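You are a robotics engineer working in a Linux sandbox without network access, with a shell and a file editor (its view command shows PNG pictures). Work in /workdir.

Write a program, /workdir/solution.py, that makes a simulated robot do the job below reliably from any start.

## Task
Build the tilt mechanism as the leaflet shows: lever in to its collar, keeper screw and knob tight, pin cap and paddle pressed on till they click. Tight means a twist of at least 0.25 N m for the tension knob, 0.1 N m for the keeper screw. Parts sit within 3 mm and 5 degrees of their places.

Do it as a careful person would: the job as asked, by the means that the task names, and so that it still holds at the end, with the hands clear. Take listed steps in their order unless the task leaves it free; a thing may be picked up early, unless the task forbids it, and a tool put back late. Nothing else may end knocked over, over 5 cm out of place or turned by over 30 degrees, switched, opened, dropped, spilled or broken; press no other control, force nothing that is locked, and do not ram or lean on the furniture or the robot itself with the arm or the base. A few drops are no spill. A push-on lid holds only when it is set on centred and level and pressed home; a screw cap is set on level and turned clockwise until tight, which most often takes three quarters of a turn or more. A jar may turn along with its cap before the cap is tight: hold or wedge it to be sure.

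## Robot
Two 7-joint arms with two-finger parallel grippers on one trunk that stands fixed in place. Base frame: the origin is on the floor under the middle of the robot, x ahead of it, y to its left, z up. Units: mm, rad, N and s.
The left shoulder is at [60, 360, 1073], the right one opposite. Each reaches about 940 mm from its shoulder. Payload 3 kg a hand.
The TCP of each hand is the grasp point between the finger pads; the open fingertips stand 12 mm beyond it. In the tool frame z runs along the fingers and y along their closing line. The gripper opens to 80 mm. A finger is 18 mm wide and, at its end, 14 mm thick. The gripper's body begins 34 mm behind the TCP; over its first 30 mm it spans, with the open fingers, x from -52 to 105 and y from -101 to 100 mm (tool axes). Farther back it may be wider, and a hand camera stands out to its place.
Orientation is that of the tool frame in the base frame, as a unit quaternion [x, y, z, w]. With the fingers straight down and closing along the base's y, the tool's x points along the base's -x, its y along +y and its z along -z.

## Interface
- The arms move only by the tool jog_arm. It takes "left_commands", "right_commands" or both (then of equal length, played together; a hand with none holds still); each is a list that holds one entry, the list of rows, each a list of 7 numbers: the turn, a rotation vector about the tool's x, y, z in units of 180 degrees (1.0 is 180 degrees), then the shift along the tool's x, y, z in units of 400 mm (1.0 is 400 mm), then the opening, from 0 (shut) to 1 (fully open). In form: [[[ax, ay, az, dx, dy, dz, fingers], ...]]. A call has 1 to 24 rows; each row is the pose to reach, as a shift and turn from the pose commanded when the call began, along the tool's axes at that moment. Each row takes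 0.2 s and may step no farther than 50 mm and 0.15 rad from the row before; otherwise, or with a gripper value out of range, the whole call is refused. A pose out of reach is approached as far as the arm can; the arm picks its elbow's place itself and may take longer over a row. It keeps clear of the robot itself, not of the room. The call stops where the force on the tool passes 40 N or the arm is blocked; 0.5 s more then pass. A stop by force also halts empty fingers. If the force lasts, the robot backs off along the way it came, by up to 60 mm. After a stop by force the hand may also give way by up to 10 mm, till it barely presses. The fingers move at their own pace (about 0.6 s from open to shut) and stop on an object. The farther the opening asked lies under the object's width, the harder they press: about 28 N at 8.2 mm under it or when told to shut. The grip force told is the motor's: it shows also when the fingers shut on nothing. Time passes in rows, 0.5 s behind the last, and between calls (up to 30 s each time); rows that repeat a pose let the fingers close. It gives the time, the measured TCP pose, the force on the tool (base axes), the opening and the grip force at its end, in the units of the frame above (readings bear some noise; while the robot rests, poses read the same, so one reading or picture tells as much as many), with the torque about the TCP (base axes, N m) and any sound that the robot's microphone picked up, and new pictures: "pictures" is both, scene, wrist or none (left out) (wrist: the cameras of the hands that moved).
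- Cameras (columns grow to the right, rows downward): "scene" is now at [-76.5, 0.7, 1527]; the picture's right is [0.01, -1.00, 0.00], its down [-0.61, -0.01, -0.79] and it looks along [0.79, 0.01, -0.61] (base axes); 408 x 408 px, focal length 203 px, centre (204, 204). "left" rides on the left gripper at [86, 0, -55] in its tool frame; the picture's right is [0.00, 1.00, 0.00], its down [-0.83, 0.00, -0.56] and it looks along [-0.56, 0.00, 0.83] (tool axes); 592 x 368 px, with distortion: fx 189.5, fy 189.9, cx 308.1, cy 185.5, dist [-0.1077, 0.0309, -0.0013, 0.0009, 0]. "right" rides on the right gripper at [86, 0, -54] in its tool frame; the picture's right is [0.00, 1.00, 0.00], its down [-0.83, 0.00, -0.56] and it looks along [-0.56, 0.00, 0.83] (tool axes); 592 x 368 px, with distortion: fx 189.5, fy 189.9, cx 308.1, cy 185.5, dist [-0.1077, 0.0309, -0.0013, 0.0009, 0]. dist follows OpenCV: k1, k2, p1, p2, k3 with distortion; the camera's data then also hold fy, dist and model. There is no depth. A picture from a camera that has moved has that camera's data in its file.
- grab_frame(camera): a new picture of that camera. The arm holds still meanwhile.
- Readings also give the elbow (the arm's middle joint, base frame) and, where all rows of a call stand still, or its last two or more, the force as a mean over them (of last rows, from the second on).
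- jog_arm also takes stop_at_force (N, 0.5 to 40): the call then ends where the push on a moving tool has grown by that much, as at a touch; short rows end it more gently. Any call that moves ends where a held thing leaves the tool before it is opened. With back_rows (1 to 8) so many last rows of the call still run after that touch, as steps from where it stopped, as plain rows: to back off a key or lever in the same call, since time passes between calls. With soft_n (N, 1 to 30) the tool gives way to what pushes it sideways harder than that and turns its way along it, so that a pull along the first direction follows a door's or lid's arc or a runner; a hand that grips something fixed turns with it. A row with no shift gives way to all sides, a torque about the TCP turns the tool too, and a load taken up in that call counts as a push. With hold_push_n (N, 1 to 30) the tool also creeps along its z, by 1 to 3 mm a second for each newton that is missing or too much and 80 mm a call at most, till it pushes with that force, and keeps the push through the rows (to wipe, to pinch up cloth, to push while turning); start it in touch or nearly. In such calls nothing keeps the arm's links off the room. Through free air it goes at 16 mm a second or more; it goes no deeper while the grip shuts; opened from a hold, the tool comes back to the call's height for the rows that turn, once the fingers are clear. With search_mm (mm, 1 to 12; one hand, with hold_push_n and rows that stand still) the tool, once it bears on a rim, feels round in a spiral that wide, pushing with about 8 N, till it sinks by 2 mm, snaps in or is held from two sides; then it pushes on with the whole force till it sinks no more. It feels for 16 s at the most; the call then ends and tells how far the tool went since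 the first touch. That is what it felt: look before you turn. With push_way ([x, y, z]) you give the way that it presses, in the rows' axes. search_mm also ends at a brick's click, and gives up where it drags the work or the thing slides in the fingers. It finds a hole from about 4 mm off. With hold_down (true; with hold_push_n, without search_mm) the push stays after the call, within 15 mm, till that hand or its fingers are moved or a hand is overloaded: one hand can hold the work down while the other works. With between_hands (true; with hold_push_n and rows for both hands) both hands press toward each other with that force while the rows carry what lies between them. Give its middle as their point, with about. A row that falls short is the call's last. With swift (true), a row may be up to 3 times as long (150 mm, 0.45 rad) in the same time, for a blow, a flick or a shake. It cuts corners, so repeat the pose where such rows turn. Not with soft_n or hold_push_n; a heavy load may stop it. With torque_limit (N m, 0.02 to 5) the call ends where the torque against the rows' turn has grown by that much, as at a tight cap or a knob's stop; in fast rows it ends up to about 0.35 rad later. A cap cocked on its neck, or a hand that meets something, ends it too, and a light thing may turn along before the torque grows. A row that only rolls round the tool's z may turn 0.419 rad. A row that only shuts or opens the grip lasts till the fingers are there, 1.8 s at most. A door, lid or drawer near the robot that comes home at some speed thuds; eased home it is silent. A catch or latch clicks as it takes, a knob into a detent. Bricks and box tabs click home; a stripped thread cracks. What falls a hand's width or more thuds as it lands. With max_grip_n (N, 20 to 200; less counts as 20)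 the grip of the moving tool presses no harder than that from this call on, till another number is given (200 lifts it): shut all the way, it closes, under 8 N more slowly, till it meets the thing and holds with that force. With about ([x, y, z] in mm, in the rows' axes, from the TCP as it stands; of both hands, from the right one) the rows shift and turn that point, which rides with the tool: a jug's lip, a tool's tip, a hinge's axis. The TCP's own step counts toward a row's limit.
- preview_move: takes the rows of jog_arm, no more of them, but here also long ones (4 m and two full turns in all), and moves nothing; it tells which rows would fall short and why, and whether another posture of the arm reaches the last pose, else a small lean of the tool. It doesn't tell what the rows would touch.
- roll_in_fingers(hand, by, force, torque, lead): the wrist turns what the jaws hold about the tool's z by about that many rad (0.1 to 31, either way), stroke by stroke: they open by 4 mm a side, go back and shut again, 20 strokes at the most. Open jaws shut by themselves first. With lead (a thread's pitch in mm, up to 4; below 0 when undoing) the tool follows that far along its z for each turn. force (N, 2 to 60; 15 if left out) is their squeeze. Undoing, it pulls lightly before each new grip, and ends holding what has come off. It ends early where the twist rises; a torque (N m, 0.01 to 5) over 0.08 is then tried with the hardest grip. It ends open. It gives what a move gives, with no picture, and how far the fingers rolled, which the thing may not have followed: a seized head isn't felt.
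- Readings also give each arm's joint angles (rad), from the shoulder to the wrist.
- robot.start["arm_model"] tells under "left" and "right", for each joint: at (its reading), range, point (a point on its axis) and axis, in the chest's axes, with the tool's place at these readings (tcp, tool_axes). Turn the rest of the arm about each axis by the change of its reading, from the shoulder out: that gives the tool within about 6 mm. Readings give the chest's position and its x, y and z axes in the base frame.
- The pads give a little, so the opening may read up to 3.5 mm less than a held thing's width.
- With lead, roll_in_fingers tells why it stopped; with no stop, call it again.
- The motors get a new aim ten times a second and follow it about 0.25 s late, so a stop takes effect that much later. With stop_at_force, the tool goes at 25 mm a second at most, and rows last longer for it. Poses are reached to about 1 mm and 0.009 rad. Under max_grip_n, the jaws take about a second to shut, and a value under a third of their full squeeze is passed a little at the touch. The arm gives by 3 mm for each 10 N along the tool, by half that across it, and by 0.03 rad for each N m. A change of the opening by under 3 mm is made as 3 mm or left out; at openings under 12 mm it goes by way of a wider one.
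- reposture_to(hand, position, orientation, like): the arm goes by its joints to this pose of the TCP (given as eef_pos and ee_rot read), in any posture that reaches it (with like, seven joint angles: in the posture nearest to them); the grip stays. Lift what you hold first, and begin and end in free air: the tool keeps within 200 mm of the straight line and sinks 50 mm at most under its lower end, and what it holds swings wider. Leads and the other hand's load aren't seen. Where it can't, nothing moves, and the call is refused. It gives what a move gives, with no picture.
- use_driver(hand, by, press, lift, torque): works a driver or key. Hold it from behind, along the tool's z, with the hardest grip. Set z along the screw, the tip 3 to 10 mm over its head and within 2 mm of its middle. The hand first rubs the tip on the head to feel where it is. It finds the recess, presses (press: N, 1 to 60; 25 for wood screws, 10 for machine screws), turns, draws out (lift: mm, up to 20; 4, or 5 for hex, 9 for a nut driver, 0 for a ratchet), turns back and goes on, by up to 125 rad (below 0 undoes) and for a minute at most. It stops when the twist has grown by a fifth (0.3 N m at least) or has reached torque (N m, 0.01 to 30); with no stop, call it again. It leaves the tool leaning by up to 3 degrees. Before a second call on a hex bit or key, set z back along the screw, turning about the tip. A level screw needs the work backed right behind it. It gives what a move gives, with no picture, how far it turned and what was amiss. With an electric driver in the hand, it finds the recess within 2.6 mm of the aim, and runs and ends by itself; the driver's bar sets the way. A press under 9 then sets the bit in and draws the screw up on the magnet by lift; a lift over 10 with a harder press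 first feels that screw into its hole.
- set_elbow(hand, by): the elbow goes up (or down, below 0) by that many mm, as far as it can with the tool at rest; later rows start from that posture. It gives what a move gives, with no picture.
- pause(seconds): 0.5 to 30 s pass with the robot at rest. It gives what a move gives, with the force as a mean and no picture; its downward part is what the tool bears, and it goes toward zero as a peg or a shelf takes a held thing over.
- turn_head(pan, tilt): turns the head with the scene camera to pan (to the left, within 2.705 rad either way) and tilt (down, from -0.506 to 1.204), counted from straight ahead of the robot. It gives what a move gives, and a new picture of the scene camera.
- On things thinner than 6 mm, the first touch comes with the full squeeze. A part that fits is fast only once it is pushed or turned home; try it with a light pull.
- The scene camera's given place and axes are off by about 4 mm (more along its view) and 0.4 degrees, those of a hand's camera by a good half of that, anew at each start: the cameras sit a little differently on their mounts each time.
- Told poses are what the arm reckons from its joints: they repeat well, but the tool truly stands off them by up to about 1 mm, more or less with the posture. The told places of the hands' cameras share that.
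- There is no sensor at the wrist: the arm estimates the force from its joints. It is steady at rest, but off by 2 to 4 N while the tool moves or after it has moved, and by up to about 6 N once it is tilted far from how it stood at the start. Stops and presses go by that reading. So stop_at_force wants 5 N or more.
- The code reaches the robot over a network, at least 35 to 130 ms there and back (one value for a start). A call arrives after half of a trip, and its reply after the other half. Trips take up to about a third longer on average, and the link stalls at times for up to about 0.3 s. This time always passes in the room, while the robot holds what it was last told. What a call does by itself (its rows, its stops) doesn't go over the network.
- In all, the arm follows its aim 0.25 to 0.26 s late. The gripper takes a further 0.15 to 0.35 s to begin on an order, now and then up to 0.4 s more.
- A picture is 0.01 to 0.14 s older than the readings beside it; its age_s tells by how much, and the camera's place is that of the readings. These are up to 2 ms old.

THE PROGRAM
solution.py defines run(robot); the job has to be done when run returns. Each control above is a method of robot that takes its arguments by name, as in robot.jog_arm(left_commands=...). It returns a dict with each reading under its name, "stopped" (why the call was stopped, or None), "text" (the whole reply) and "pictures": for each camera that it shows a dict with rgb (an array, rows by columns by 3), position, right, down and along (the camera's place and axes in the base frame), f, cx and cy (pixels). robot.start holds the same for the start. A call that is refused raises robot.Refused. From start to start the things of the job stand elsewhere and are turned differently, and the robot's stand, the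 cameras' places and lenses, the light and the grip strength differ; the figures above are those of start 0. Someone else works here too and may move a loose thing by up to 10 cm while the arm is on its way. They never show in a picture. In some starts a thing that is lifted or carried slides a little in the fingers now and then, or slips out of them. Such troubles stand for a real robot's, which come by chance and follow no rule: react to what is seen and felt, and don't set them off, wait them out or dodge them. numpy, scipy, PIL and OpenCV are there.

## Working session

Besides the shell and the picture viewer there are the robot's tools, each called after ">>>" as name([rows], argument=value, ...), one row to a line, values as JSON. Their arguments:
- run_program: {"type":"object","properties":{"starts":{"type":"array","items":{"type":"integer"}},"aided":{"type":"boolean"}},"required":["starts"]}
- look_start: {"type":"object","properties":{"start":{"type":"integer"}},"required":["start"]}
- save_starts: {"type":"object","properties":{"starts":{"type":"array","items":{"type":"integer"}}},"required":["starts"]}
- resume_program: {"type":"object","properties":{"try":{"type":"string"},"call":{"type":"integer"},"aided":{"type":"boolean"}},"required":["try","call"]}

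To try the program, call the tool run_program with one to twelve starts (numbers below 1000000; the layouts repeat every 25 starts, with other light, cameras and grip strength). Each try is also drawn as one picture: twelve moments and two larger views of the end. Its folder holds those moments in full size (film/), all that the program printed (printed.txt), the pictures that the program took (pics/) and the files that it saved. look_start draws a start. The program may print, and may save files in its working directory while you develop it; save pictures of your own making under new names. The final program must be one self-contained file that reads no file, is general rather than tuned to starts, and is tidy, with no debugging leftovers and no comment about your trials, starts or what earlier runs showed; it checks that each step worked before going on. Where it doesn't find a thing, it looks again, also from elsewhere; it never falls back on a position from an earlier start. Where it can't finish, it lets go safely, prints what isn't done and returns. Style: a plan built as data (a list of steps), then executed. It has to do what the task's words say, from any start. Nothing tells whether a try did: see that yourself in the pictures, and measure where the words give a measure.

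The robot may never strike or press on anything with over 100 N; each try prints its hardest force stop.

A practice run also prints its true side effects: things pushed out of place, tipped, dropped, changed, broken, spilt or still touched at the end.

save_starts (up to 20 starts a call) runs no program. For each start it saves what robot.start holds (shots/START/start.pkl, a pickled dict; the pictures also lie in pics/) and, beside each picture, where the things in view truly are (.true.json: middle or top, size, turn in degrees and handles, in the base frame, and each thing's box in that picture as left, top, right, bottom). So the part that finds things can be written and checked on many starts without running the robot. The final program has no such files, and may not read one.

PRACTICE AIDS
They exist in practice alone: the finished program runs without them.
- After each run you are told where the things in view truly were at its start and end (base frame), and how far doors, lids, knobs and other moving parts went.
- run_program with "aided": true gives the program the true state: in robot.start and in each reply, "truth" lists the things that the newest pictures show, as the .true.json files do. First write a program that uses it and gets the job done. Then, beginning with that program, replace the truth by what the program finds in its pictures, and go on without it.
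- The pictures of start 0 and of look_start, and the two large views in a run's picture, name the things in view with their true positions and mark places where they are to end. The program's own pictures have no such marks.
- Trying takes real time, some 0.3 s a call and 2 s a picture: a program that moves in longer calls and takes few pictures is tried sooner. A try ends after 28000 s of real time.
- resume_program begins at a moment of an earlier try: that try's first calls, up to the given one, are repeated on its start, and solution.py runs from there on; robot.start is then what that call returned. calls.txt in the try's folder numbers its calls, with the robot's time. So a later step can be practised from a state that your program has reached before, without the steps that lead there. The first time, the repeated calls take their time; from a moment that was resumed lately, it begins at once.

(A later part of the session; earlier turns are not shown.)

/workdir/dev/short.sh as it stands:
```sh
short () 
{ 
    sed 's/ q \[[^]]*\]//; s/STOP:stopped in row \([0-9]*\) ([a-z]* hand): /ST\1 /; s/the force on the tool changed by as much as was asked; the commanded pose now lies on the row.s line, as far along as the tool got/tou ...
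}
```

```bash
cd /workdir; . dev/short.sh; for s in 3 10; do echo == $s; awk '/press the pin cap on/{f=1} f' runs/033_start$s/log.txt | head -90 | short 200; done
```

```text
== 3
 154  301.5 PRINT press the pin cap on
 154  301.5 ==== STEP 6 press_on cap cpu 34
 155  305.3 l {left: 15} p [469.1, 419.9, 1039.7] z [0.0, -0.0, -1.0] F [2.1, -0.8, 0.1] op 79.9   press_on>bring>sight_plate>views>view>park>follow
 156  309.7 r {right: 18} p [646.2, 57.0, 930.8] z [-0.0, -0.01, -1.0] F [3.3, -1.8, 0.3] op 79.9   press_on>bring>sight_plate>views>view>travel>follow
 157  309.7 r LOOK press_on>bring>sight_plate>views>view
 157  309.7   FIT fit_plate plate shots [157] sup 0.62 n 729 moved [-0.5, 1.8, -1.4] turned [0.0, 0.0, 0.2] err[-0.3, 1.2, -1.3] dyaw -0.2 tilt 0
 158  313.7 r {right: 15} p [761.0, -344.8, 850.6] z [-0.0, -0.0, -1.0] F [0.2, -1.6, 0.0] op 79.9   press_on>bring>fetch>locate>confirm>confirm>views>view>travel>follow
 159  315.8 r {right: 2, saf: np.float64(12.128716084761797)} p [761.0, -344.5, 813.4] z [-0.0, -0.01, -1.0] F [0.6, -0.8, 1.2] op 79.9   press_on>bring>fetch>locate>confirm>confirm>views>view>travel>
 160  315.8 r LOOK press_on>bring>fetch>locate>confirm>confirm>views>view
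 161  319.8 r {right: 15} p [751.9, -359.6, 835.3] z [-0.0, -0.0, -1.0] F [1.2, -0.7, 0.0] op 79.9   press_on>bring>fetch>locate>confirm>confirm>views>view>travel>follow
 162  321.2 r {right: 2, saf: np.float64(11.972471079261487)} p [751.9, -359.2, 813.3] z [-0.0, -0.0, -1.0] F [1.2, -0.4, 1.0] op 79.9   press_on>bring>fetch>locate>confirm>confirm>views>view>travel>f
 163  321.2 r LOOK press_on>bring>fetch>locate>confirm>confirm>views>view
 163  321.2   EXAM cap sup 0.37 n 133 err[-0.1, -0.8, 0.6] tilt 0
 163  321.2   SEARCH cap 0.38 err[-0.2, -0.8, 0.6] tilt 0 cpu 0.1
 163  321.2   CONFIRM cap True err[-0.2, -0.8, 0.4] tilt 0 z [0.0, 0.0, 1.0]
 163  321.2   PICK cap right grip 0 w 17 lean 28 cost 2.9 to [691.9, 26.4, 792.0]
 164  323.8 r {right: 3} p [751.8, -359.2, 813.4] z [-0.0, -0.0, -1.0] F [0.9, -0.8, 1.2] op 28.8   press_on>bring>fetch>pick>pick>pick>travel>fingers
 165  325.1 r {right: 1, saf: np.float64(12.19)} p [751.9, -359.2, 824.0] z [-0.0, -0.0, -1.0] F [0.6, -1.1, 0.5] op 28.8   press_on>bring>fetch>pick>pick>pick>travel>follow
 166  330.6 r {right: 24} p [750.3, -348.4, 834.8] z [-0.0, 0.43, -0.9] F [0.3, -2.7, 2.2] op 28.8   press_on>bring>fetch>pick>pick>pick>travel>follow
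 167  331.6 r {right: 2} p [750.3, -346.4, 834.8] z [0.0, 0.47, -0.88] F [2.1, -0.9, 0.7] op 28.8   press_on>bring>fetch>pick>pick>pick>travel>follow
 168  332.9 r {right: 1, saf: np.float64(12.672692440348793)} p [750.1, -346.7, 816.0] z [-0.0, 0.47, -0.88] F [2.6, 0.3, 1.4] op 28.8   press_on>bring>fetch>pick>pick>pick>travel>follow
 169  332.9 r LOOK press_on>bring>fetch>pick>pick>pick
 169  332.9   FIT refit cap shots [169] sup 0.61 n 55 moved [-0.1, 1.2, 0.0] turned [-0.0, -0.0, -0.0] err[-0.3, 0.5, 0.4] tilt 0
 170  335.6 r {right: 10, saf: 6} p [749.6, -345.7, 773.5] z [-0.0, 0.47, -0.88] F [2.6, -2.3, 1.6] op 28.8   press_on>bring>fetch>pick>pick>pick>feel
 171  337.0 r {right: 4, saf: 6} p [749.7, -345.9, 765.9] z [-0.0, 0.47, -0.88] F [2.3, -1.6, 1.1] op 28.8   press_on>bring>fetch>pick>pick>pick>feel
 172  338.6 r {right: 3} p [749.6, -345.8, 765.9] z [-0.0, 0.47, -0.88] F [2.4, -1.8, 1.3] op 15.8   press_on>bring>fetch>pick>pick>pick>fingers
 173  340.2 r {right: 5} p [749.7, -345.7, 790.7] z [-0.0, 0.47, -0.88] F [1.9, -2.2, -0.2] op 15.8   press_on>bring>fetch>pick>pick>pick
 174  346.1 r {right: 24} p [707.8, -130.7, 900.9] z [0.11, 0.75, -0.65] F [1.0, -2.5, -0.4] op 15.8   press_on>bring>approach>travel>follow
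 175  349.1 r {right: 11} p [684.2, -11.1, 881.5] z [0.17, 0.87, -0.47] F [0.2, -1.4, -0.5] op 15.8   press_on>bring>approach>travel>follow
 176  353.2 r {right: 5, saf: np.float64(12.05)} p [684.3, -11.9, 791.4] z [0.17, 0.86, -0.47] F [1.8, -0.8, 0.7] op 15.8   press_on>bring>approach>travel>follow
 177  355.1 l {left: 3} p [469.5, 419.3, 1040.0] z [0.0, 0.0, -1.0] F [1.0, 1.1, 0.4] op 0.0   press_on>touch>travel>fingers
 178  358.9 l {left: 16} p [687.9, 170.4, 871.7] z [-0.16, -0.8, -0.58] F [0.2, 2.0, -0.4] op 0.0   press_on>touch>travel>follow
 179  363.7 l {left: 6, saf: np.float64(12.434573107234344)} p [714.3, 139.2, 789.7] z [-0.17, -0.86, -0.47] F [0.9, 1.3, -0.8] op 0.0   press_on>touch>travel>follow
 180  365.1 l {left: 4, saf: 6} p [711.1, 123.6, 789.4] z [-0.17, -0.86, -0.47] F [1.0, 1.6, -1.7] op 0.0   press_on>touch>feel
 181  367.8 l {left: 12, saf: 5} p [710.4, 118.9, 789.3] z [-0.17, -0.86, -0.47] F [1.5, 3.6, -1.0] op 0.0 ST11 touch  press_on>touch>feel
 182  367.8 r LOOK press_on>insert>insert>take_aim
 182  367.8   FIT check_load cap shots [182] sup 0.32 n 33 moved [-0.0, -0.2, -0.2] turned [-0.0, 0.0, 0.0] err[-0.9, -0.7, -1.9] tilt 90
 182  367.8   FIT check_load cap shots [182] sup 0.30 n 33 moved [0.1, 0.4, 0.4] turned [-0.0, 0.0, 0.0] err[-0.8, -0.1, -4.3] tilt 90
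 182  367.8   FIT check_load cap shots [182] sup 0.30 n 32 moved [-0.1, -0.4, -0.4] turned [-0.0, 0.0, -0.0] err[-1.0, -1.0, -8.1] tilt 90
 182  367.8   FIT check_load cap shots [182] sup 0.31 n 33 moved [-0.1, -0.3, -0.3] turned [-0.0, 0.0, -0.0] err[-0.9, -0.8, -11.0] tilt 90
 182  367.8   LOAD cap moved [-0.0, -0.2, -0.2] err[-0.9, -0.7, -1.9] tilt 90
 182  367.8   FIT fit_plate plate shots [182] sup 0.51 n 559 moved [-1.2, -1.1, -0.5] turned [0.0, 0.0, 0.0] err[-1.5, 0.1, -0.5] dyaw -0.2 tilt 0
 183  368.7 r {right: 1, saf: 6} p [683.4, -12.6, 791.8] z [0.17, 0.86, -0.47] F [0.9, -2.4, 0.3] op 15.8   press_on>insert>insert>feel
 184  371.9 r {right: 13, saf: 6} p [688.5, 8.8, 791.9] z [0.18, 0.86, -0.47] F [0.6, -7.1, 0.8] op 15.8   press_on>insert>insert>feel
 184  371.9   INSERTED cap True in seat frame [0.7, 1.1, -0.0]
 185  373.5 r {right: 3} p [688.3, 11.0, 792.0] z [0.18, 0.86, -0.47] F [0.8, -3.6, 0.7] op 24.8   press_on>let_go>fingers
 186  375.9 r {right: 9, saf: 12} p [680.6, -26.8, 813.4] z [0.18, 0.86, -0.47] F [0.9, -0.3, -0.7] op 24.8   press_on>let_go>feel
 187  375.9 r LOOK press_on
 187  375.9   FIT seated cap shots [187] sup 0.28 n 67 moved [0.0, -1.9, -0.4] turned [0.5, -0.1, 0.1] err[-0.8, 2.2, 0.6] tilt 90
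 187  375.9   SEATED cap False [187] true-in-plate [5.8, -45.7, 42.0] want [5.8, -41.6, 43.0]
 188  377.1 l {left: 3, saf: 15} p [712.7, 132.7, 790.1] z [-0.17, -0.87, -0.47] F [1.4, 0.6, -1.6] op 0.0   press_on>feel
 189  379.0 l {left: 2, saf: np.float64(12.546350542406216)} p [712.7, 132.4, 819.4] z [-0.17, -0.86, -0.47] F [0.9, 1.8, -1.2] op 0.0   press_on>check_seat>check_seat>views>view>park>follow
 190  383.6 l {left: 20} p [469.7, 419.9, 1040.5] z [0.0, 0.0, -1.0] F [0.7, 1.1, -0.1] op 0.0   press_on>check_seat>check_seat>views>view>park>follow
 191  385.0 r {right: 1, saf: np.float64(12.047664068296704)} p [680.3, -27.4, 824.2] z [0.18, 0.86, -0.47] F [1.7, -2.3, 0.3] op 24.8   press_on>check_seat>check_seat>views>view>travel>follow
 192  390.0 r {right: 22} p [674.5, 17.2, 885.7] z [0.0, -0.01, -1.0] F [1.8, -2.9, -0.1] op 24.8   press_on>check_seat>check_seat>views>view>travel>follow
 193  392.2 r {right: 3} p [674.2, 17.1, 885.7] z [0.0, -0.01, -1.0] F [1.6, -2.7, 0.0] op 79.9   press_on>check_seat>check_seat>views>view>travel>fingers
 194  392.2 r LOOK press_on>check_seat>check_seat>views>view
 195  396.2 r {right: 15} p [686.5, 2.6, 864.4] z [0.04, 0.18, -0.98] F [1.8, -0.8, 0.4] op 79.9   press_on>check_seat>check_seat>views>view>travel>follow
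 196  396.2 r LOOK press_on>check_seat>check_seat>views>view
 196  396.2   FIT fit_plate plate shots [194, 196] sup 0.53 n 1239 moved [1.1, 0.4, -0.4] turned [-0.0, -0.0, -0.1] err[-0.3, 0.5, -0.3] dyaw -0.2 tilt 0
 196  396.2   FIT seated cap shots [194, 196] sup 0.58 n 134 moved [-0.8, -4.5, 0.9] turned [-0.5, 0.1, 0.0] err[-0.5, 0.0, 1.9] tilt 90
 196  396.2   SEATED cap False [194, 196] true-in-plate [5.8, -45.7, 42.0] want [5.8, -41.6, 43.0]
 197  398.6 r {right: 7} p [705.1, -7.9, 860.5] z [-0.18, 0.32, -0.93] F [1.0, -1.5, 0.4] op 79.9   press_on>check_seat>check_seat>views>view>travel>follow
 198  398.6 r LOOK press_on>check_seat>check_seat>views>view
 198  398.6   FIT fit_plate plate shots [194, 196, 198] sup 0.48 n 1901 moved [0.0, 0.2, -0.3] turned [0.0, 0.0, 0.0] err[-0.3, 0.7, -0.3] dyaw -0.2 tilt 0
 198  398.6   FIT seated cap shots [194, 196, 198] sup 0.51 n 201 moved [0.2, -4.3, 0.3] turned [0.2, -0.0, -0.1] err[0.4, 0.4, 1.3] tilt 90
 198  398.6   SEATED cap False [194, 196, 198] true-in-plate [5.8, -45.7, 42.0] want [5.8, -41.6, 43.0]
 199  403.0 r {right: 13} p [653.4, -13.8, 872.8] z [0.29, 0.24, -0.93] F [1.1, -0.6, 0.9] op 79.9   press_on>check_seat>check_seat>views>view>travel>follow
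 200  403.0 r LOOK press_on>check_seat>check_seat>views>view
 200  403.0   FIT fit_plate plate shots [194, 196, 198, 200] sup 0.46 n 2577 moved [-0.0, -0.0, -0.3] turned [0.0, 0.0, 0.0] err[-0.4, 0.7, -0.3] dyaw -0.2 tilt 0
 200  403.0   FIT seated cap shots [194, 196, 198, 200] sup 0.49 n 268 moved [0.2, -4.2, 0.2] turned [0.4, -0.1, 0.0] err[0.4, 0.5, 1.2] tilt 90
 200  403.0   SEATED cap False [194, 196, 198, 200] true-in-plate [5.8, -45.7, 42.0] want [5.8, -41.6, 43.0]
 200  403.0 TROUBLE the cap is not in its seat press_on>check_seat>check_seat
 200  403.0   SEAT cap False true-in-plate [5.8, -45.7, 42.0] want [5.8, -41.6, 43.0]
 200  403.0 PRINT   trouble: the cap is not in its seat
 200  403.0 PRINT press the pin cap on
 200  403.0 ==== STEP -1 resume cpu 38
 200  403.0 ==== STEP 6 press_on cap cpu 38
 201  405.7 r {right: 8} p [644.8, 59.3, 931.2] z [0.0, -0.01, -1.0] F [-0.2, -0.6, 1.0] op 79.9   press_on>bring>sight_plate>views>view>travel>follow
 202  405.7 r LOOK press_on>bring>sight_plate>views>view
 202  405.7   FIT fit_plate plate shots [202] sup 0.57 n 728 moved [0.4, -0.4, -1.1] turned [-0.0, -0.0, -0.0] err[0.1, 0.3, -1.1] dyaw -0.2 tilt 0
 203  407.4 r {right: 3} p [676.3, 12.3, 885.8] z [0.0, -0.01, -1.0] F [1.0, -1.8, 1.3] op 79.9   press_on>bring>fetch>locate>confirm>confirm>views>view>travel>follow
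 204  407.4 r LOOK press_on>bring>fetch>locate>confirm>confirm>views>view
 205  410.4 r {right: 10} p [675.9, -7.3, 859.1] z [0.19, 0.32, -0.93] F [0.7, -2.3, 0.2] op 79.9   press_on>bring>fetch>locate>confirm>confirm>views>view>travel>follow
 206  410.4 r LOOK press_on>bring>fetch>locate>confirm>confirm>views>view
 206  410.4   EXAM cap sup 0.04 n 134 err[0.7, 2.9, 1.0] tilt 90
 206  410.4   SEARCH cap 0.00 err[-29.8, -25.4, -33.6] tilt 90 cpu 0.3
 206  410.4   CONFIRM cap False  z 
 207  412.4 r {right: 3} p [676.9, -5.3, 865.1] z [0.0, -0.0, -1.0] F [1.1, -2.6, 0.1] op 79.9   press_on>bring>fetch>locate>view>travel>follow
 208  412.4 r LOOK press_on>bring>fetch>locate>view
== 10
 229  455.8 PRINT press the pin cap on
 229  455.8 ==== STEP 6 press_on cap cpu 55
 230  459.7 l {left: 16} p [468.7, 419.8, 1039.8] z [-0.0, -0.0, -1.0] F [0.8, -0.8, -0.6] op 79.6   press_on>bring>sight_plate>views>view>park>follow
 231  464.1 r {right: 18} p [643.3, 52.7, 931.6] z [-0.0, -0.0, -1.0] F [0.2, 0.2, -1.7] op 80.1   press_on>bring>sight_plate>views>view>travel>follow
 232  464.1 r LOOK press_on>bring>sight_plate>views>view
 232  464.1   FIT fit_plate plate shots [232] sup 0.65 n 727 moved [-1.8, 2.2, -1.8] turned [0.0, 0.0, 0.2] err[-1.6, 1.7, -1.7] dyaw -0.1 tilt 0
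 233  468.1 r {right: 15} p [789.2, -333.4, 850.8] z [0.0, 0.0, -1.0] F [0.3, 0.2, -2.1] op 80.1   press_on>bring>fetch>locate>confirm>confirm>views>view>travel>follow
 234  470.1 r {right: 2, saf: np.float64(12.491509302686376)} p [788.8, -334.1, 812.5] z [0.0, 0.0, -1.0] F [1.2, -1.4, -0.5] op 80.1   press_on>bring>fetch>locate>confirm>confirm>views>view>travel>fo
 235  470.1 r LOOK press_on>bring>fetch>locate>confirm>confirm>views>view
 236  473.6 r {right: 12} p [774.3, -331.0, 834.9] z [-0.0, -0.0, -1.0] F [1.6, -0.1, -2.6] op 80.1   press_on>bring>fetch>locate>confirm>confirm>views>view>travel>follow
 237  475.1 r {right: 2, saf: np.float64(13.138153408902177)} p [774.0, -331.3, 813.0] z [-0.0, -0.0, -1.0] F [-0.4, -0.6, -1.0] op 80.1   press_on>bring>fetch>locate>confirm>confirm>views>view>travel
 238  475.1 r LOOK press_on>bring>fetch>locate>confirm>confirm>views>view
 238  475.1   EXAM cap sup 0.38 n 133 err[-0.8, 2.2, 0.4] tilt 0
 238  475.1   SEARCH cap 0.38 err[-0.9, 2.2, 0.4] tilt 0 cpu 0.1
 238  475.1   CONFIRM cap True err[-0.8, 2.2, 0.4] tilt 0 z [-0.0, 0.0, 1.0]
 238  475.1   PICK cap right grip 0 w 17 lean 28 cost 3.4 to [688.3, 21.9, 792.0]
 239  477.0 r {right: 3} p [773.9, -331.5, 813.0] z [-0.0, -0.0, -1.0] F [-0.4, -0.7, -1.1] op 28.2   press_on>bring>fetch>pick>pick>pick>travel>fingers
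 240  478.9 r {right: 6} p [779.4, -340.2, 815.8] z [-0.11, 0.45, -0.88] F [-0.7, -1.7, -3.2] op 28.2   press_on>bring>fetch>pick>pick>pick>travel>follow
 241  478.9 r LOOK press_on>bring>fetch>pick>pick>pick
 241  478.9   FIT refit cap shots [241] sup 0.70 n 67 moved [0.2, 0.1, -0.0] turned [-0.0, -0.0, 0.0] err[-0.7, 2.2, 0.3] tilt 0
 242  481.4 r {right: 9, saf: 6} p [779.1, -339.7, 774.1] z [-0.11, 0.45, -0.88] F [1.4, -0.3, -1.3] op 28.2   press_on>bring>fetch>pick>pick>pick>feel
 243  482.9 r {right: 5, saf: 6} p [779.0, -339.9, 766.0] z [-0.11, 0.45, -0.88] F [0.4, -1.1, -1.5] op 28.2   press_on>bring>fetch>pick>pick>pick>feel
 244  484.5 r {right: 3} p [779.0, -339.9, 766.1] z [-0.11, 0.45, -0.88] F [0.4, -1.2, -1.3] op 16.2   press_on>bring>fetch>pick>pick>pick>fingers
 245  486.0 r {right: 5} p [779.3, -340.0, 791.1] z [-0.11, 0.45, -0.88] F [-1.2, -1.1, -3.0] op 16.2   press_on>bring>fetch>pick>pick>pick
 246  487.8 r {right: 1, saf: np.float64(13.389246743222643)} p [778.8, -339.6, 809.2] z [-0.11, 0.45, -0.88] F [0.4, -0.8, -0.8] op 16.2   press_on>bring>approach>travel>follow
 247  493.4 r {right: 24} p [716.5, -135.1, 900.9] z [0.06, 0.75, -0.65] F [0.4, 0.3, -3.9] op 16.2   press_on>bring>approach>travel>follow
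 248  496.3 r {right: 12} p [680.9, -16.6, 883.1] z [0.16, 0.87, -0.47] F [1.3, 0.2, -6.0] op 16.2   press_on>bring>approach>travel>follow
 249  500.5 r {right: 5, saf: np.float64(15.299732549822139)} p [681.5, -17.0, 793.0] z [0.16, 0.87, -0.47] F [2.2, -0.2, -2.1] op 16.2   press_on>bring>approach>travel>follow
 250  502.9 l {left: 3} p [469.4, 419.2, 1039.7] z [-0.0, -0.0, -1.0] F [1.3, -0.9, 0.1] op 0.0   press_on>touch>travel>fingers
 251  506.9 l {left: 16} p [682.2, 166.3, 871.5] z [-0.14, -0.81, -0.57] F [0.8, -0.5, -1.2] op 0.0   press_on>touch>travel>follow
 252  511.7 l {left: 6, saf: np.float64(12.068503626573163)} p [709.0, 136.1, 789.7] z [-0.15, -0.87, -0.47] F [0.6, -0.2, -1.9] op 0.0   press_on>touch>travel>follow
 253  513.2 l {left: 5, saf: 6} p [705.7, 119.2, 790.0] z [-0.15, -0.87, -0.47] F [1.1, 0.1, -3.5] op 0.0   press_on>touch>feel
 254  516.0 l {left: 12, saf: 5} p [705.2, 114.3, 789.1] z [-0.15, -0.87, -0.47] F [1.8, 0.1, -2.3] op 0.0 ST11 touch  press_on>touch>feel
 255  516.0 r LOOK press_on>insert>insert>take_aim
 255  516.0   FIT check_load cap shots [255] sup 0.35 n 35 moved [-0.0, -0.2, -0.2] turned [-0.0, 0.0, 0.0] err[-0.9, 0.1, -1.8] tilt 90
 255  516.0   FIT check_load cap shots [255] sup 0.34 n 35 moved [0.1, 0.5, 0.5] turned [-0.0, 0.0, 0.0] err[-0.8, 0.7, -4.2] tilt 90
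 255  516.0   FIT check_load cap shots [255] sup 0.28 n 33 moved [-0.0, -0.2, -0.2] turned [-0.0, 0.0, -0.0] err[-0.9, 0.0, -7.9] tilt 90
 255  516.0   FIT check_load cap shots [255] sup 0.30 n 33 moved [-0.0, -0.0, -0.0] turned [0.0, -0.0, -0.0] err[-0.9, 0.2, -10.7] tilt 90
 255  516.0   LOAD cap moved [-0.0, -0.2, -0.2] err[-0.9, 0.1, -1.8] tilt 90
 255  516.0   FIT fit_plate plate shots [255] sup 0.54 n 535 moved [0.1, -1.5, -0.6] turned [-0.0, -0.0, -0.1] err[-1.5, 0.2, -0.5] dyaw -0.2 tilt 0
 256  516.8 r {right: 1, saf: 6} p [681.5, -17.9, 792.9] z [0.15, 0.87, -0.47] F [3.0, 1.6, -4.3] op 16.2   press_on>insert>insert>feel
 257  519.7 r {right: 13, saf: 6} p [684.8, -0.9, 791.8] z [0.15, 0.87, -0.47] F [1.8, 0.3, -6.8] op 16.2 ST12 touch  press_on>insert>insert>feel
 257  519.7   INSERTED cap True in seat frame [0.4, 0.3, 4.7]
 258  521.2 r {right: 3} p [684.6, -1.0, 792.9] z [0.15, 0.87, -0.47] F [0.7, 0.5, -4.1] op 25.2   press_on>let_go>fingers
 259  523.6 r {right: 9, saf: 12} p [677.2, -40.1, 813.8] z [0.15, 0.87, -0.47] F [0.9, 1.5, -2.8] op 25.2   press_on>let_go>feel
 260  523.6 r LOOK press_on
 260  523.6   FIT seated cap shots [260] sup 0.06 n 48 moved [0.2, 1.3, 0.6] turned [-0.2, 0.0, -0.0] err[5.0, 31.4, 17.7] tilt 90
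 260  523.6   SEATED cap False [260] true-in-plate [4.6, -72.3, 26.0] want [5.8, -41.6, 43.0]
 261  524.8 l {left: 3, saf: 15} p [708.4, 129.8, 789.2] z [-0.15, -0.87, -0.47] F [1.7, 0.1, -1.8] op 0.0   press_on>feel
 262  526.6 l {left: 2, saf: np.float64(12.73453163707094)} p [708.3, 129.4, 819.5] z [-0.15, -0.87, -0.47] F [1.0, -0.4, -2.3] op 0.0   press_on>check_seat>check_seat>views>view>park>follow
 263  531.2 l {left: 20} p [469.1, 419.7, 1039.8] z [0.0, 0.0, -1.0] F [1.5, -1.3, -1.2] op 0.0   press_on>check_seat>check_seat>views>view>park>follow
 264  532.6 r {right: 1, saf: np.float64(14.606189124269552)} p [677.0, -41.0, 824.6] z [0.15, 0.87, -0.47] F [3.3, 1.0, -5.0] op 25.2   press_on>check_seat>check_seat>views>view>travel>follow
 265  537.5 r {right: 22} p [672.4, 11.6, 886.5] z [0.0, 0.0, -1.0] F [0.1, 1.0, -1.9] op 25.2   press_on>check_seat>check_seat>views>view>travel>follow
 266  539.7 r {right: 3} p [672.3, 11.5, 886.4] z [0.0, 0.0, -1.0] F [0.2, 0.8, -2.1] op 79.7   press_on>check_seat>check_seat>views>view>travel>fingers
 267  539.7 r LOOK press_on>check_seat>check_seat>views>view
 268  543.6 r {right: 15} p [684.7, -3.2, 864.8] z [0.04, 0.19, -0.98] F [2.3, 0.2, -1.8] op 79.7   press_on>check_seat>check_seat>views>view>travel>follow
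 269  543.6 r LOOK press_on>check_seat>check_seat>views>view
 269  543.6   FIT fit_plate plate shots [267, 269] sup 0.54 n 1226 moved [-0.3, 1.3, -0.8] turned [0.0, 0.0, 0.0] err[-1.9, 1.5, -0.7] dyaw -0.2 tilt 0
 269  543.6   FIT seated cap shots [267, 269] sup 0.02 n 88 moved [0.5, 3.2, 0.4] turned [-0.3, 0.1, -0.2] err[5.0, 34.6, 17.4] tilt 90
 269  543.6   SEATED cap False [267, 269] true-in-plate [4.6, -72.3, 26.0] want [5.8, -41.6, 43.0]
 270  546.0 r {right: 7} p [701.2, -11.6, 860.1] z [-0.18, 0.33, -0.93] F [-1.6, 0.7, -1.3] op 79.7   press_on>check_seat>check_seat>views>view>travel>follow
 271  546.0 r LOOK press_on>check_seat>check_seat>views>view
 271  546.0   FIT fit_plate plate shots [267, 269, 271] sup 0.49 n 1884 moved [0.1, 0.1, -0.6] turned [0.0, 0.0, 0.0] err[-1.8, 1.6, -0.6] dyaw -0.2 tilt 0
 271  546.0   FIT seated cap shots [267, 269, 271] sup 0.05 n 132 moved [0.6, 3.6, 0.8] turned [-0.4, 0.1, -0.2] err[5.2, 35.2, 17.9] tilt 90
 271  546.0   SEATED cap False [267, 269, 271] true-in-plate [4.6, -72.3, 26.0] want [5.8, -41.6, 43.0]
 272  549.5 r {right: 13} p [650.0, -18.1, 874.0] z [0.29, 0.24, -0.92] F [0.7, -1.1, -3.8] op 79.7   press_on>check_seat>check_seat>views>view>travel>follow
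 273  549.5 r LOOK press_on>check_seat>check_seat>views>view
 273  549.5   FIT fit_plate plate shots [267, 269, 271, 273] sup 0.47 n 2561 moved [-0.0, -0.1, -0.6] turned [0.0, 0.0, 0.0] err[-1.8, 1.5, -0.6] dyaw -0.2 tilt 0
 273  549.5   FIT seated cap shots [267, 269, 271, 273] sup 0.04 n 164 moved [-4.4, 2.5, -0.9] turned [-0.1, -0.1, -0.2] err[0.2, 34.0, 16.2] tilt 90
 273  549.5   SEATED cap False [267, 269, 271, 273] true-in-plate [4.6, -72.3, 26.0] want [5.8, -41.6, 43.0]
 273  549.5 TROUBLE the cap is not in its seat press_on>check_seat>check_seat
 273  549.5   SEAT cap False true-in-plate [4.6, -72.3, 26.0] want [5.8, -41.6, 43.0]
 273  549.5 PRINT   trouble: the cap is not in its seat
 273  549.5 PRINT press the pin cap on
 273  549.5 ==== STEP -1 resume cpu 59
 273  549.5 ==== STEP 6 press_on cap cpu 59
 274  552.1 r {right: 8} p [640.4, 55.9, 931.7] z [0.0, -0.0, -1.0] F [0.4, 1.0, -2.3] op 79.7   press_on>bring>sight_plate>views>view>travel>follow
 275  552.1 r LOOK press_on>bring>sight_plate>views>view
 275  552.1   FIT fit_plate plate shots [275] sup 0.64 n 708 moved [0.4, -0.1, -1.7] turned [0.0, 0.0, 0.1] err[-1.4, 1.4, -1.6] dyaw -0.1 tilt 0
 276  553.8 r {right: 3} p [672.7, 7.9, 885.7] z [0.0, 0.0, -1.0] F [-0.3, 0.7, -1.8] op 79.7   press_on>bring>fetch>locate>confirm>confirm>views>view>travel>follow
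 277  553.8 r LOOK press_on>bring>fetch>locate>confirm>confirm>views>view
 278  556.8 r {right: 10} p [672.4, -10.8, 860.9] z [0.19, 0.32, -0.93] F [0.6, -1.8, -0.7] op 79.7   press_on>bring>fetch>locate>confirm>confirm>views>view>travel>follow
 279  556.8 r LOOK press_on>bring>fetch>locate>confirm>confirm>views>view
 279  556.8   EXAM cap sup 0.00 n 100 err[4.7, 30.7, 17.0] tilt 90
 279  556.8   SEARCH cap 0.00 err[-25.5, 1.4, -17.6] tilt 90 cpu 0.3
 279  556.8   CONFIRM cap False  z 
 280  559.2 r {right: 6} p [681.9, -12.5, 865.3] z [-0.0, 0.0, -1.0] F [-1.0, -1.1, -2.6] op 79.7   press_on>bring>fetch>locate>view>travel>follow
 281  559.2 r LOOK press_on>bring>fetch>locate>view
 282  562.8 r {right: 13} p [641.4, 12.8, 893.0] z [0.0, 0.0, -1.0] F [0.0, -0.1, -0.5] op 79.7   press_on>bring>fetch>locate>view>travel>follow
 283  562.8 r LOOK press_on>bring>fetch>locate>view
```

```bash
cd /workdir; . dev/short.sh; for d in runs/03[0-3]_*; do grep -h -A8 "INSERTED cap" $d/log.txt | grep -E "INSERTED cap|SEATED cap" | awk -v d=$(basename $d) '{ $1="";$2=""; printf "%s %s\n", d, $0}' | cut -c1-100 | paste - - | sed 's/in seat frame//; s/true-in-plate//; s/want.*//' | cut -c1-150; done
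```

```text
030_start0   INSERTED cap True  [0.3, -0.1, 0.6]	
030_start1   INSERTED cap True  [-0.2, 0.7, -0.8]	
030_start10   INSERTED cap True  [0.7, 0.1, 1.5]	
030_start11   INSERTED cap True  [0.3, 0.1, 0.0]	
030_start2   INSERTED cap True  [0.2, 0.2, 1.4]	
030_start3   INSERTED cap True  [0.9, 0.6, 1.3]	
030_start4   INSERTED cap True  [1.4, 0.2, 2.2]	
030_start5   INSERTED cap True  [0.5, 0.2, 1.7]	
030_start6   INSERTED cap True  [0.5, -0.4, 2.1]	
030_start7   INSERTED cap True  [-0.3, -0.6, 1.7]	
030_start8   INSERTED cap True  [0.4, -0.1, 1.2]	
030_start9   INSERTED cap True  [0.4, 0.1, 1.4]	
031_start0   INSERTED cap True  [0.3, 0.6, 2.9]	031_start0   SEATED cap True [160]  [5.8, -44.7, 42.0] 
031_start1   INSERTED cap True  [0.7, 0.8, 1.8]	031_start1   SEATED cap True [231]  [6.6, -44.6, 42.0] 
031_start10   INSERTED cap True  [0.6, 0.1, -0.6]	031_start10   SEATED cap True [220]  [5.3, -41.7, 42.0] 
031_start2   INSERTED cap True  [0.0, 0.3, 2.3]	031_start2   SEATED cap True [163]  [5.1, -44.8, 42.0] 
031_start4   INSERTED cap True  [0.3, 0.1, 0.8]	031_start4   SEATED cap True [227]  [6.7, -42.5, 42.0] 
031_start5   INSERTED cap True  [0.3, -0.1, 1.9]	031_start5   SEATED cap True [182]  [6.8, -44.5, 42.0] 
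031_start6   INSERTED cap True  [0.4, 0.7, 2.2]	031_start6   SEATED cap True [181]  [5.7, -43.7, 42.0] 
031_start7   INSERTED cap True  [0.4, 0.4, 1.4]	031_start7   SEATED cap False [223]  [5.8, -44.7, 42.0] 
031_start8   INSERTED cap True  [0.6, 0.1, 0.0]	031_start8   SEATED cap True [228]  [5.5, -42.7, 42.0] 
031_start9   INSERTED cap True  [0.7, 0.0, 2.3]	031_start9   SEATED cap True [187]  [5.8, -44.7, 42.0] 
032_start13   INSERTED cap True  [0.4, 0.2, 1.2]	032_start13   SEATED cap False [166]  [6.8, -44.5, 42.0] 
032_start15   INSERTED cap True  [0.4, -0.1, 2.0]	032_start15   SEATED cap True [184]  [5.5, -43.8, 42.0] 
032_start16   INSERTED cap True  [1.3, 0.2, 1.7]	032_start16   SEATED cap True [182]  [5.5, -43.8, 42.0] 
032_start17   INSERTED cap True  [-0.3, -0.2, -0.7]	032_start17   SEATED cap True [163]  [6.2, -42.6, 42.0] 
032_start18   INSERTED cap True  [-0.6, -0.1, 0.9]	032_start18   SEATED cap True [200]  [5.5, -42.7, 42.0] 
032_start19   INSERTED cap True  [-0.4, 0.1, 1.8]	032_start19   SEATED cap True [160]  [5.7, -43.7, 42.0] 
032_start2   INSERTED cap True  [-0.1, 0.6, 2.1]	032_start2   SEATED cap True [167]  [5.9, -43.6, 42.0] 
032_start4   INSERTED cap True  [0.6, -0.3, 1.3]	032_start4   SEATED cap True [242]  [5.9, -43.6, 42.0] 
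032_start5   INSERTED cap True  [0.7, 0.4, 1.5]	032_start5   SEATED cap True [184]  [6.7, -43.5, 42.0] 
033_start10   INSERTED cap True  [0.4, 0.3, 4.7]	033_start10   SEATED cap False [260]  [4.6, -72.3, 26.0] 
033_start11   INSERTED cap True  [0.5, -0.0, -0.8]	033_start11   SEATED cap True [260]  [5.8, -44.7, 42.0] 
033_start12   INSERTED cap True  [0.2, 0.1, 0.7]	033_start12   SEATED cap False [233]  [-5.7, -77.2, 26.0] 
033_start13   INSERTED cap True  [0.2, 0.2, 0.1]	033_start13   SEATED cap False [234]  [6.8, -44.5, 42.0] 
033_start14   INSERTED cap True  [0.2, 0.8, 0.7]	033_start14   SEATED cap True [245]  [6.7, -43.5, 42.0] 
033_start15   INSERTED cap True  [0.9, 0.3, 3.3]	033_start15   SEATED cap False [254]  [5.5, -43.8, 29.0] 
033_start18   INSERTED cap True  [0.0, 0.1, -0.4]	033_start18   SEATED cap True [179]  [6.5, -42.5, 42.0] 
033_start3   INSERTED cap True  [0.7, 1.1, -0.0]	033_start3   SEATED cap False [187]  [5.8, -45.7, 42.0] 
```

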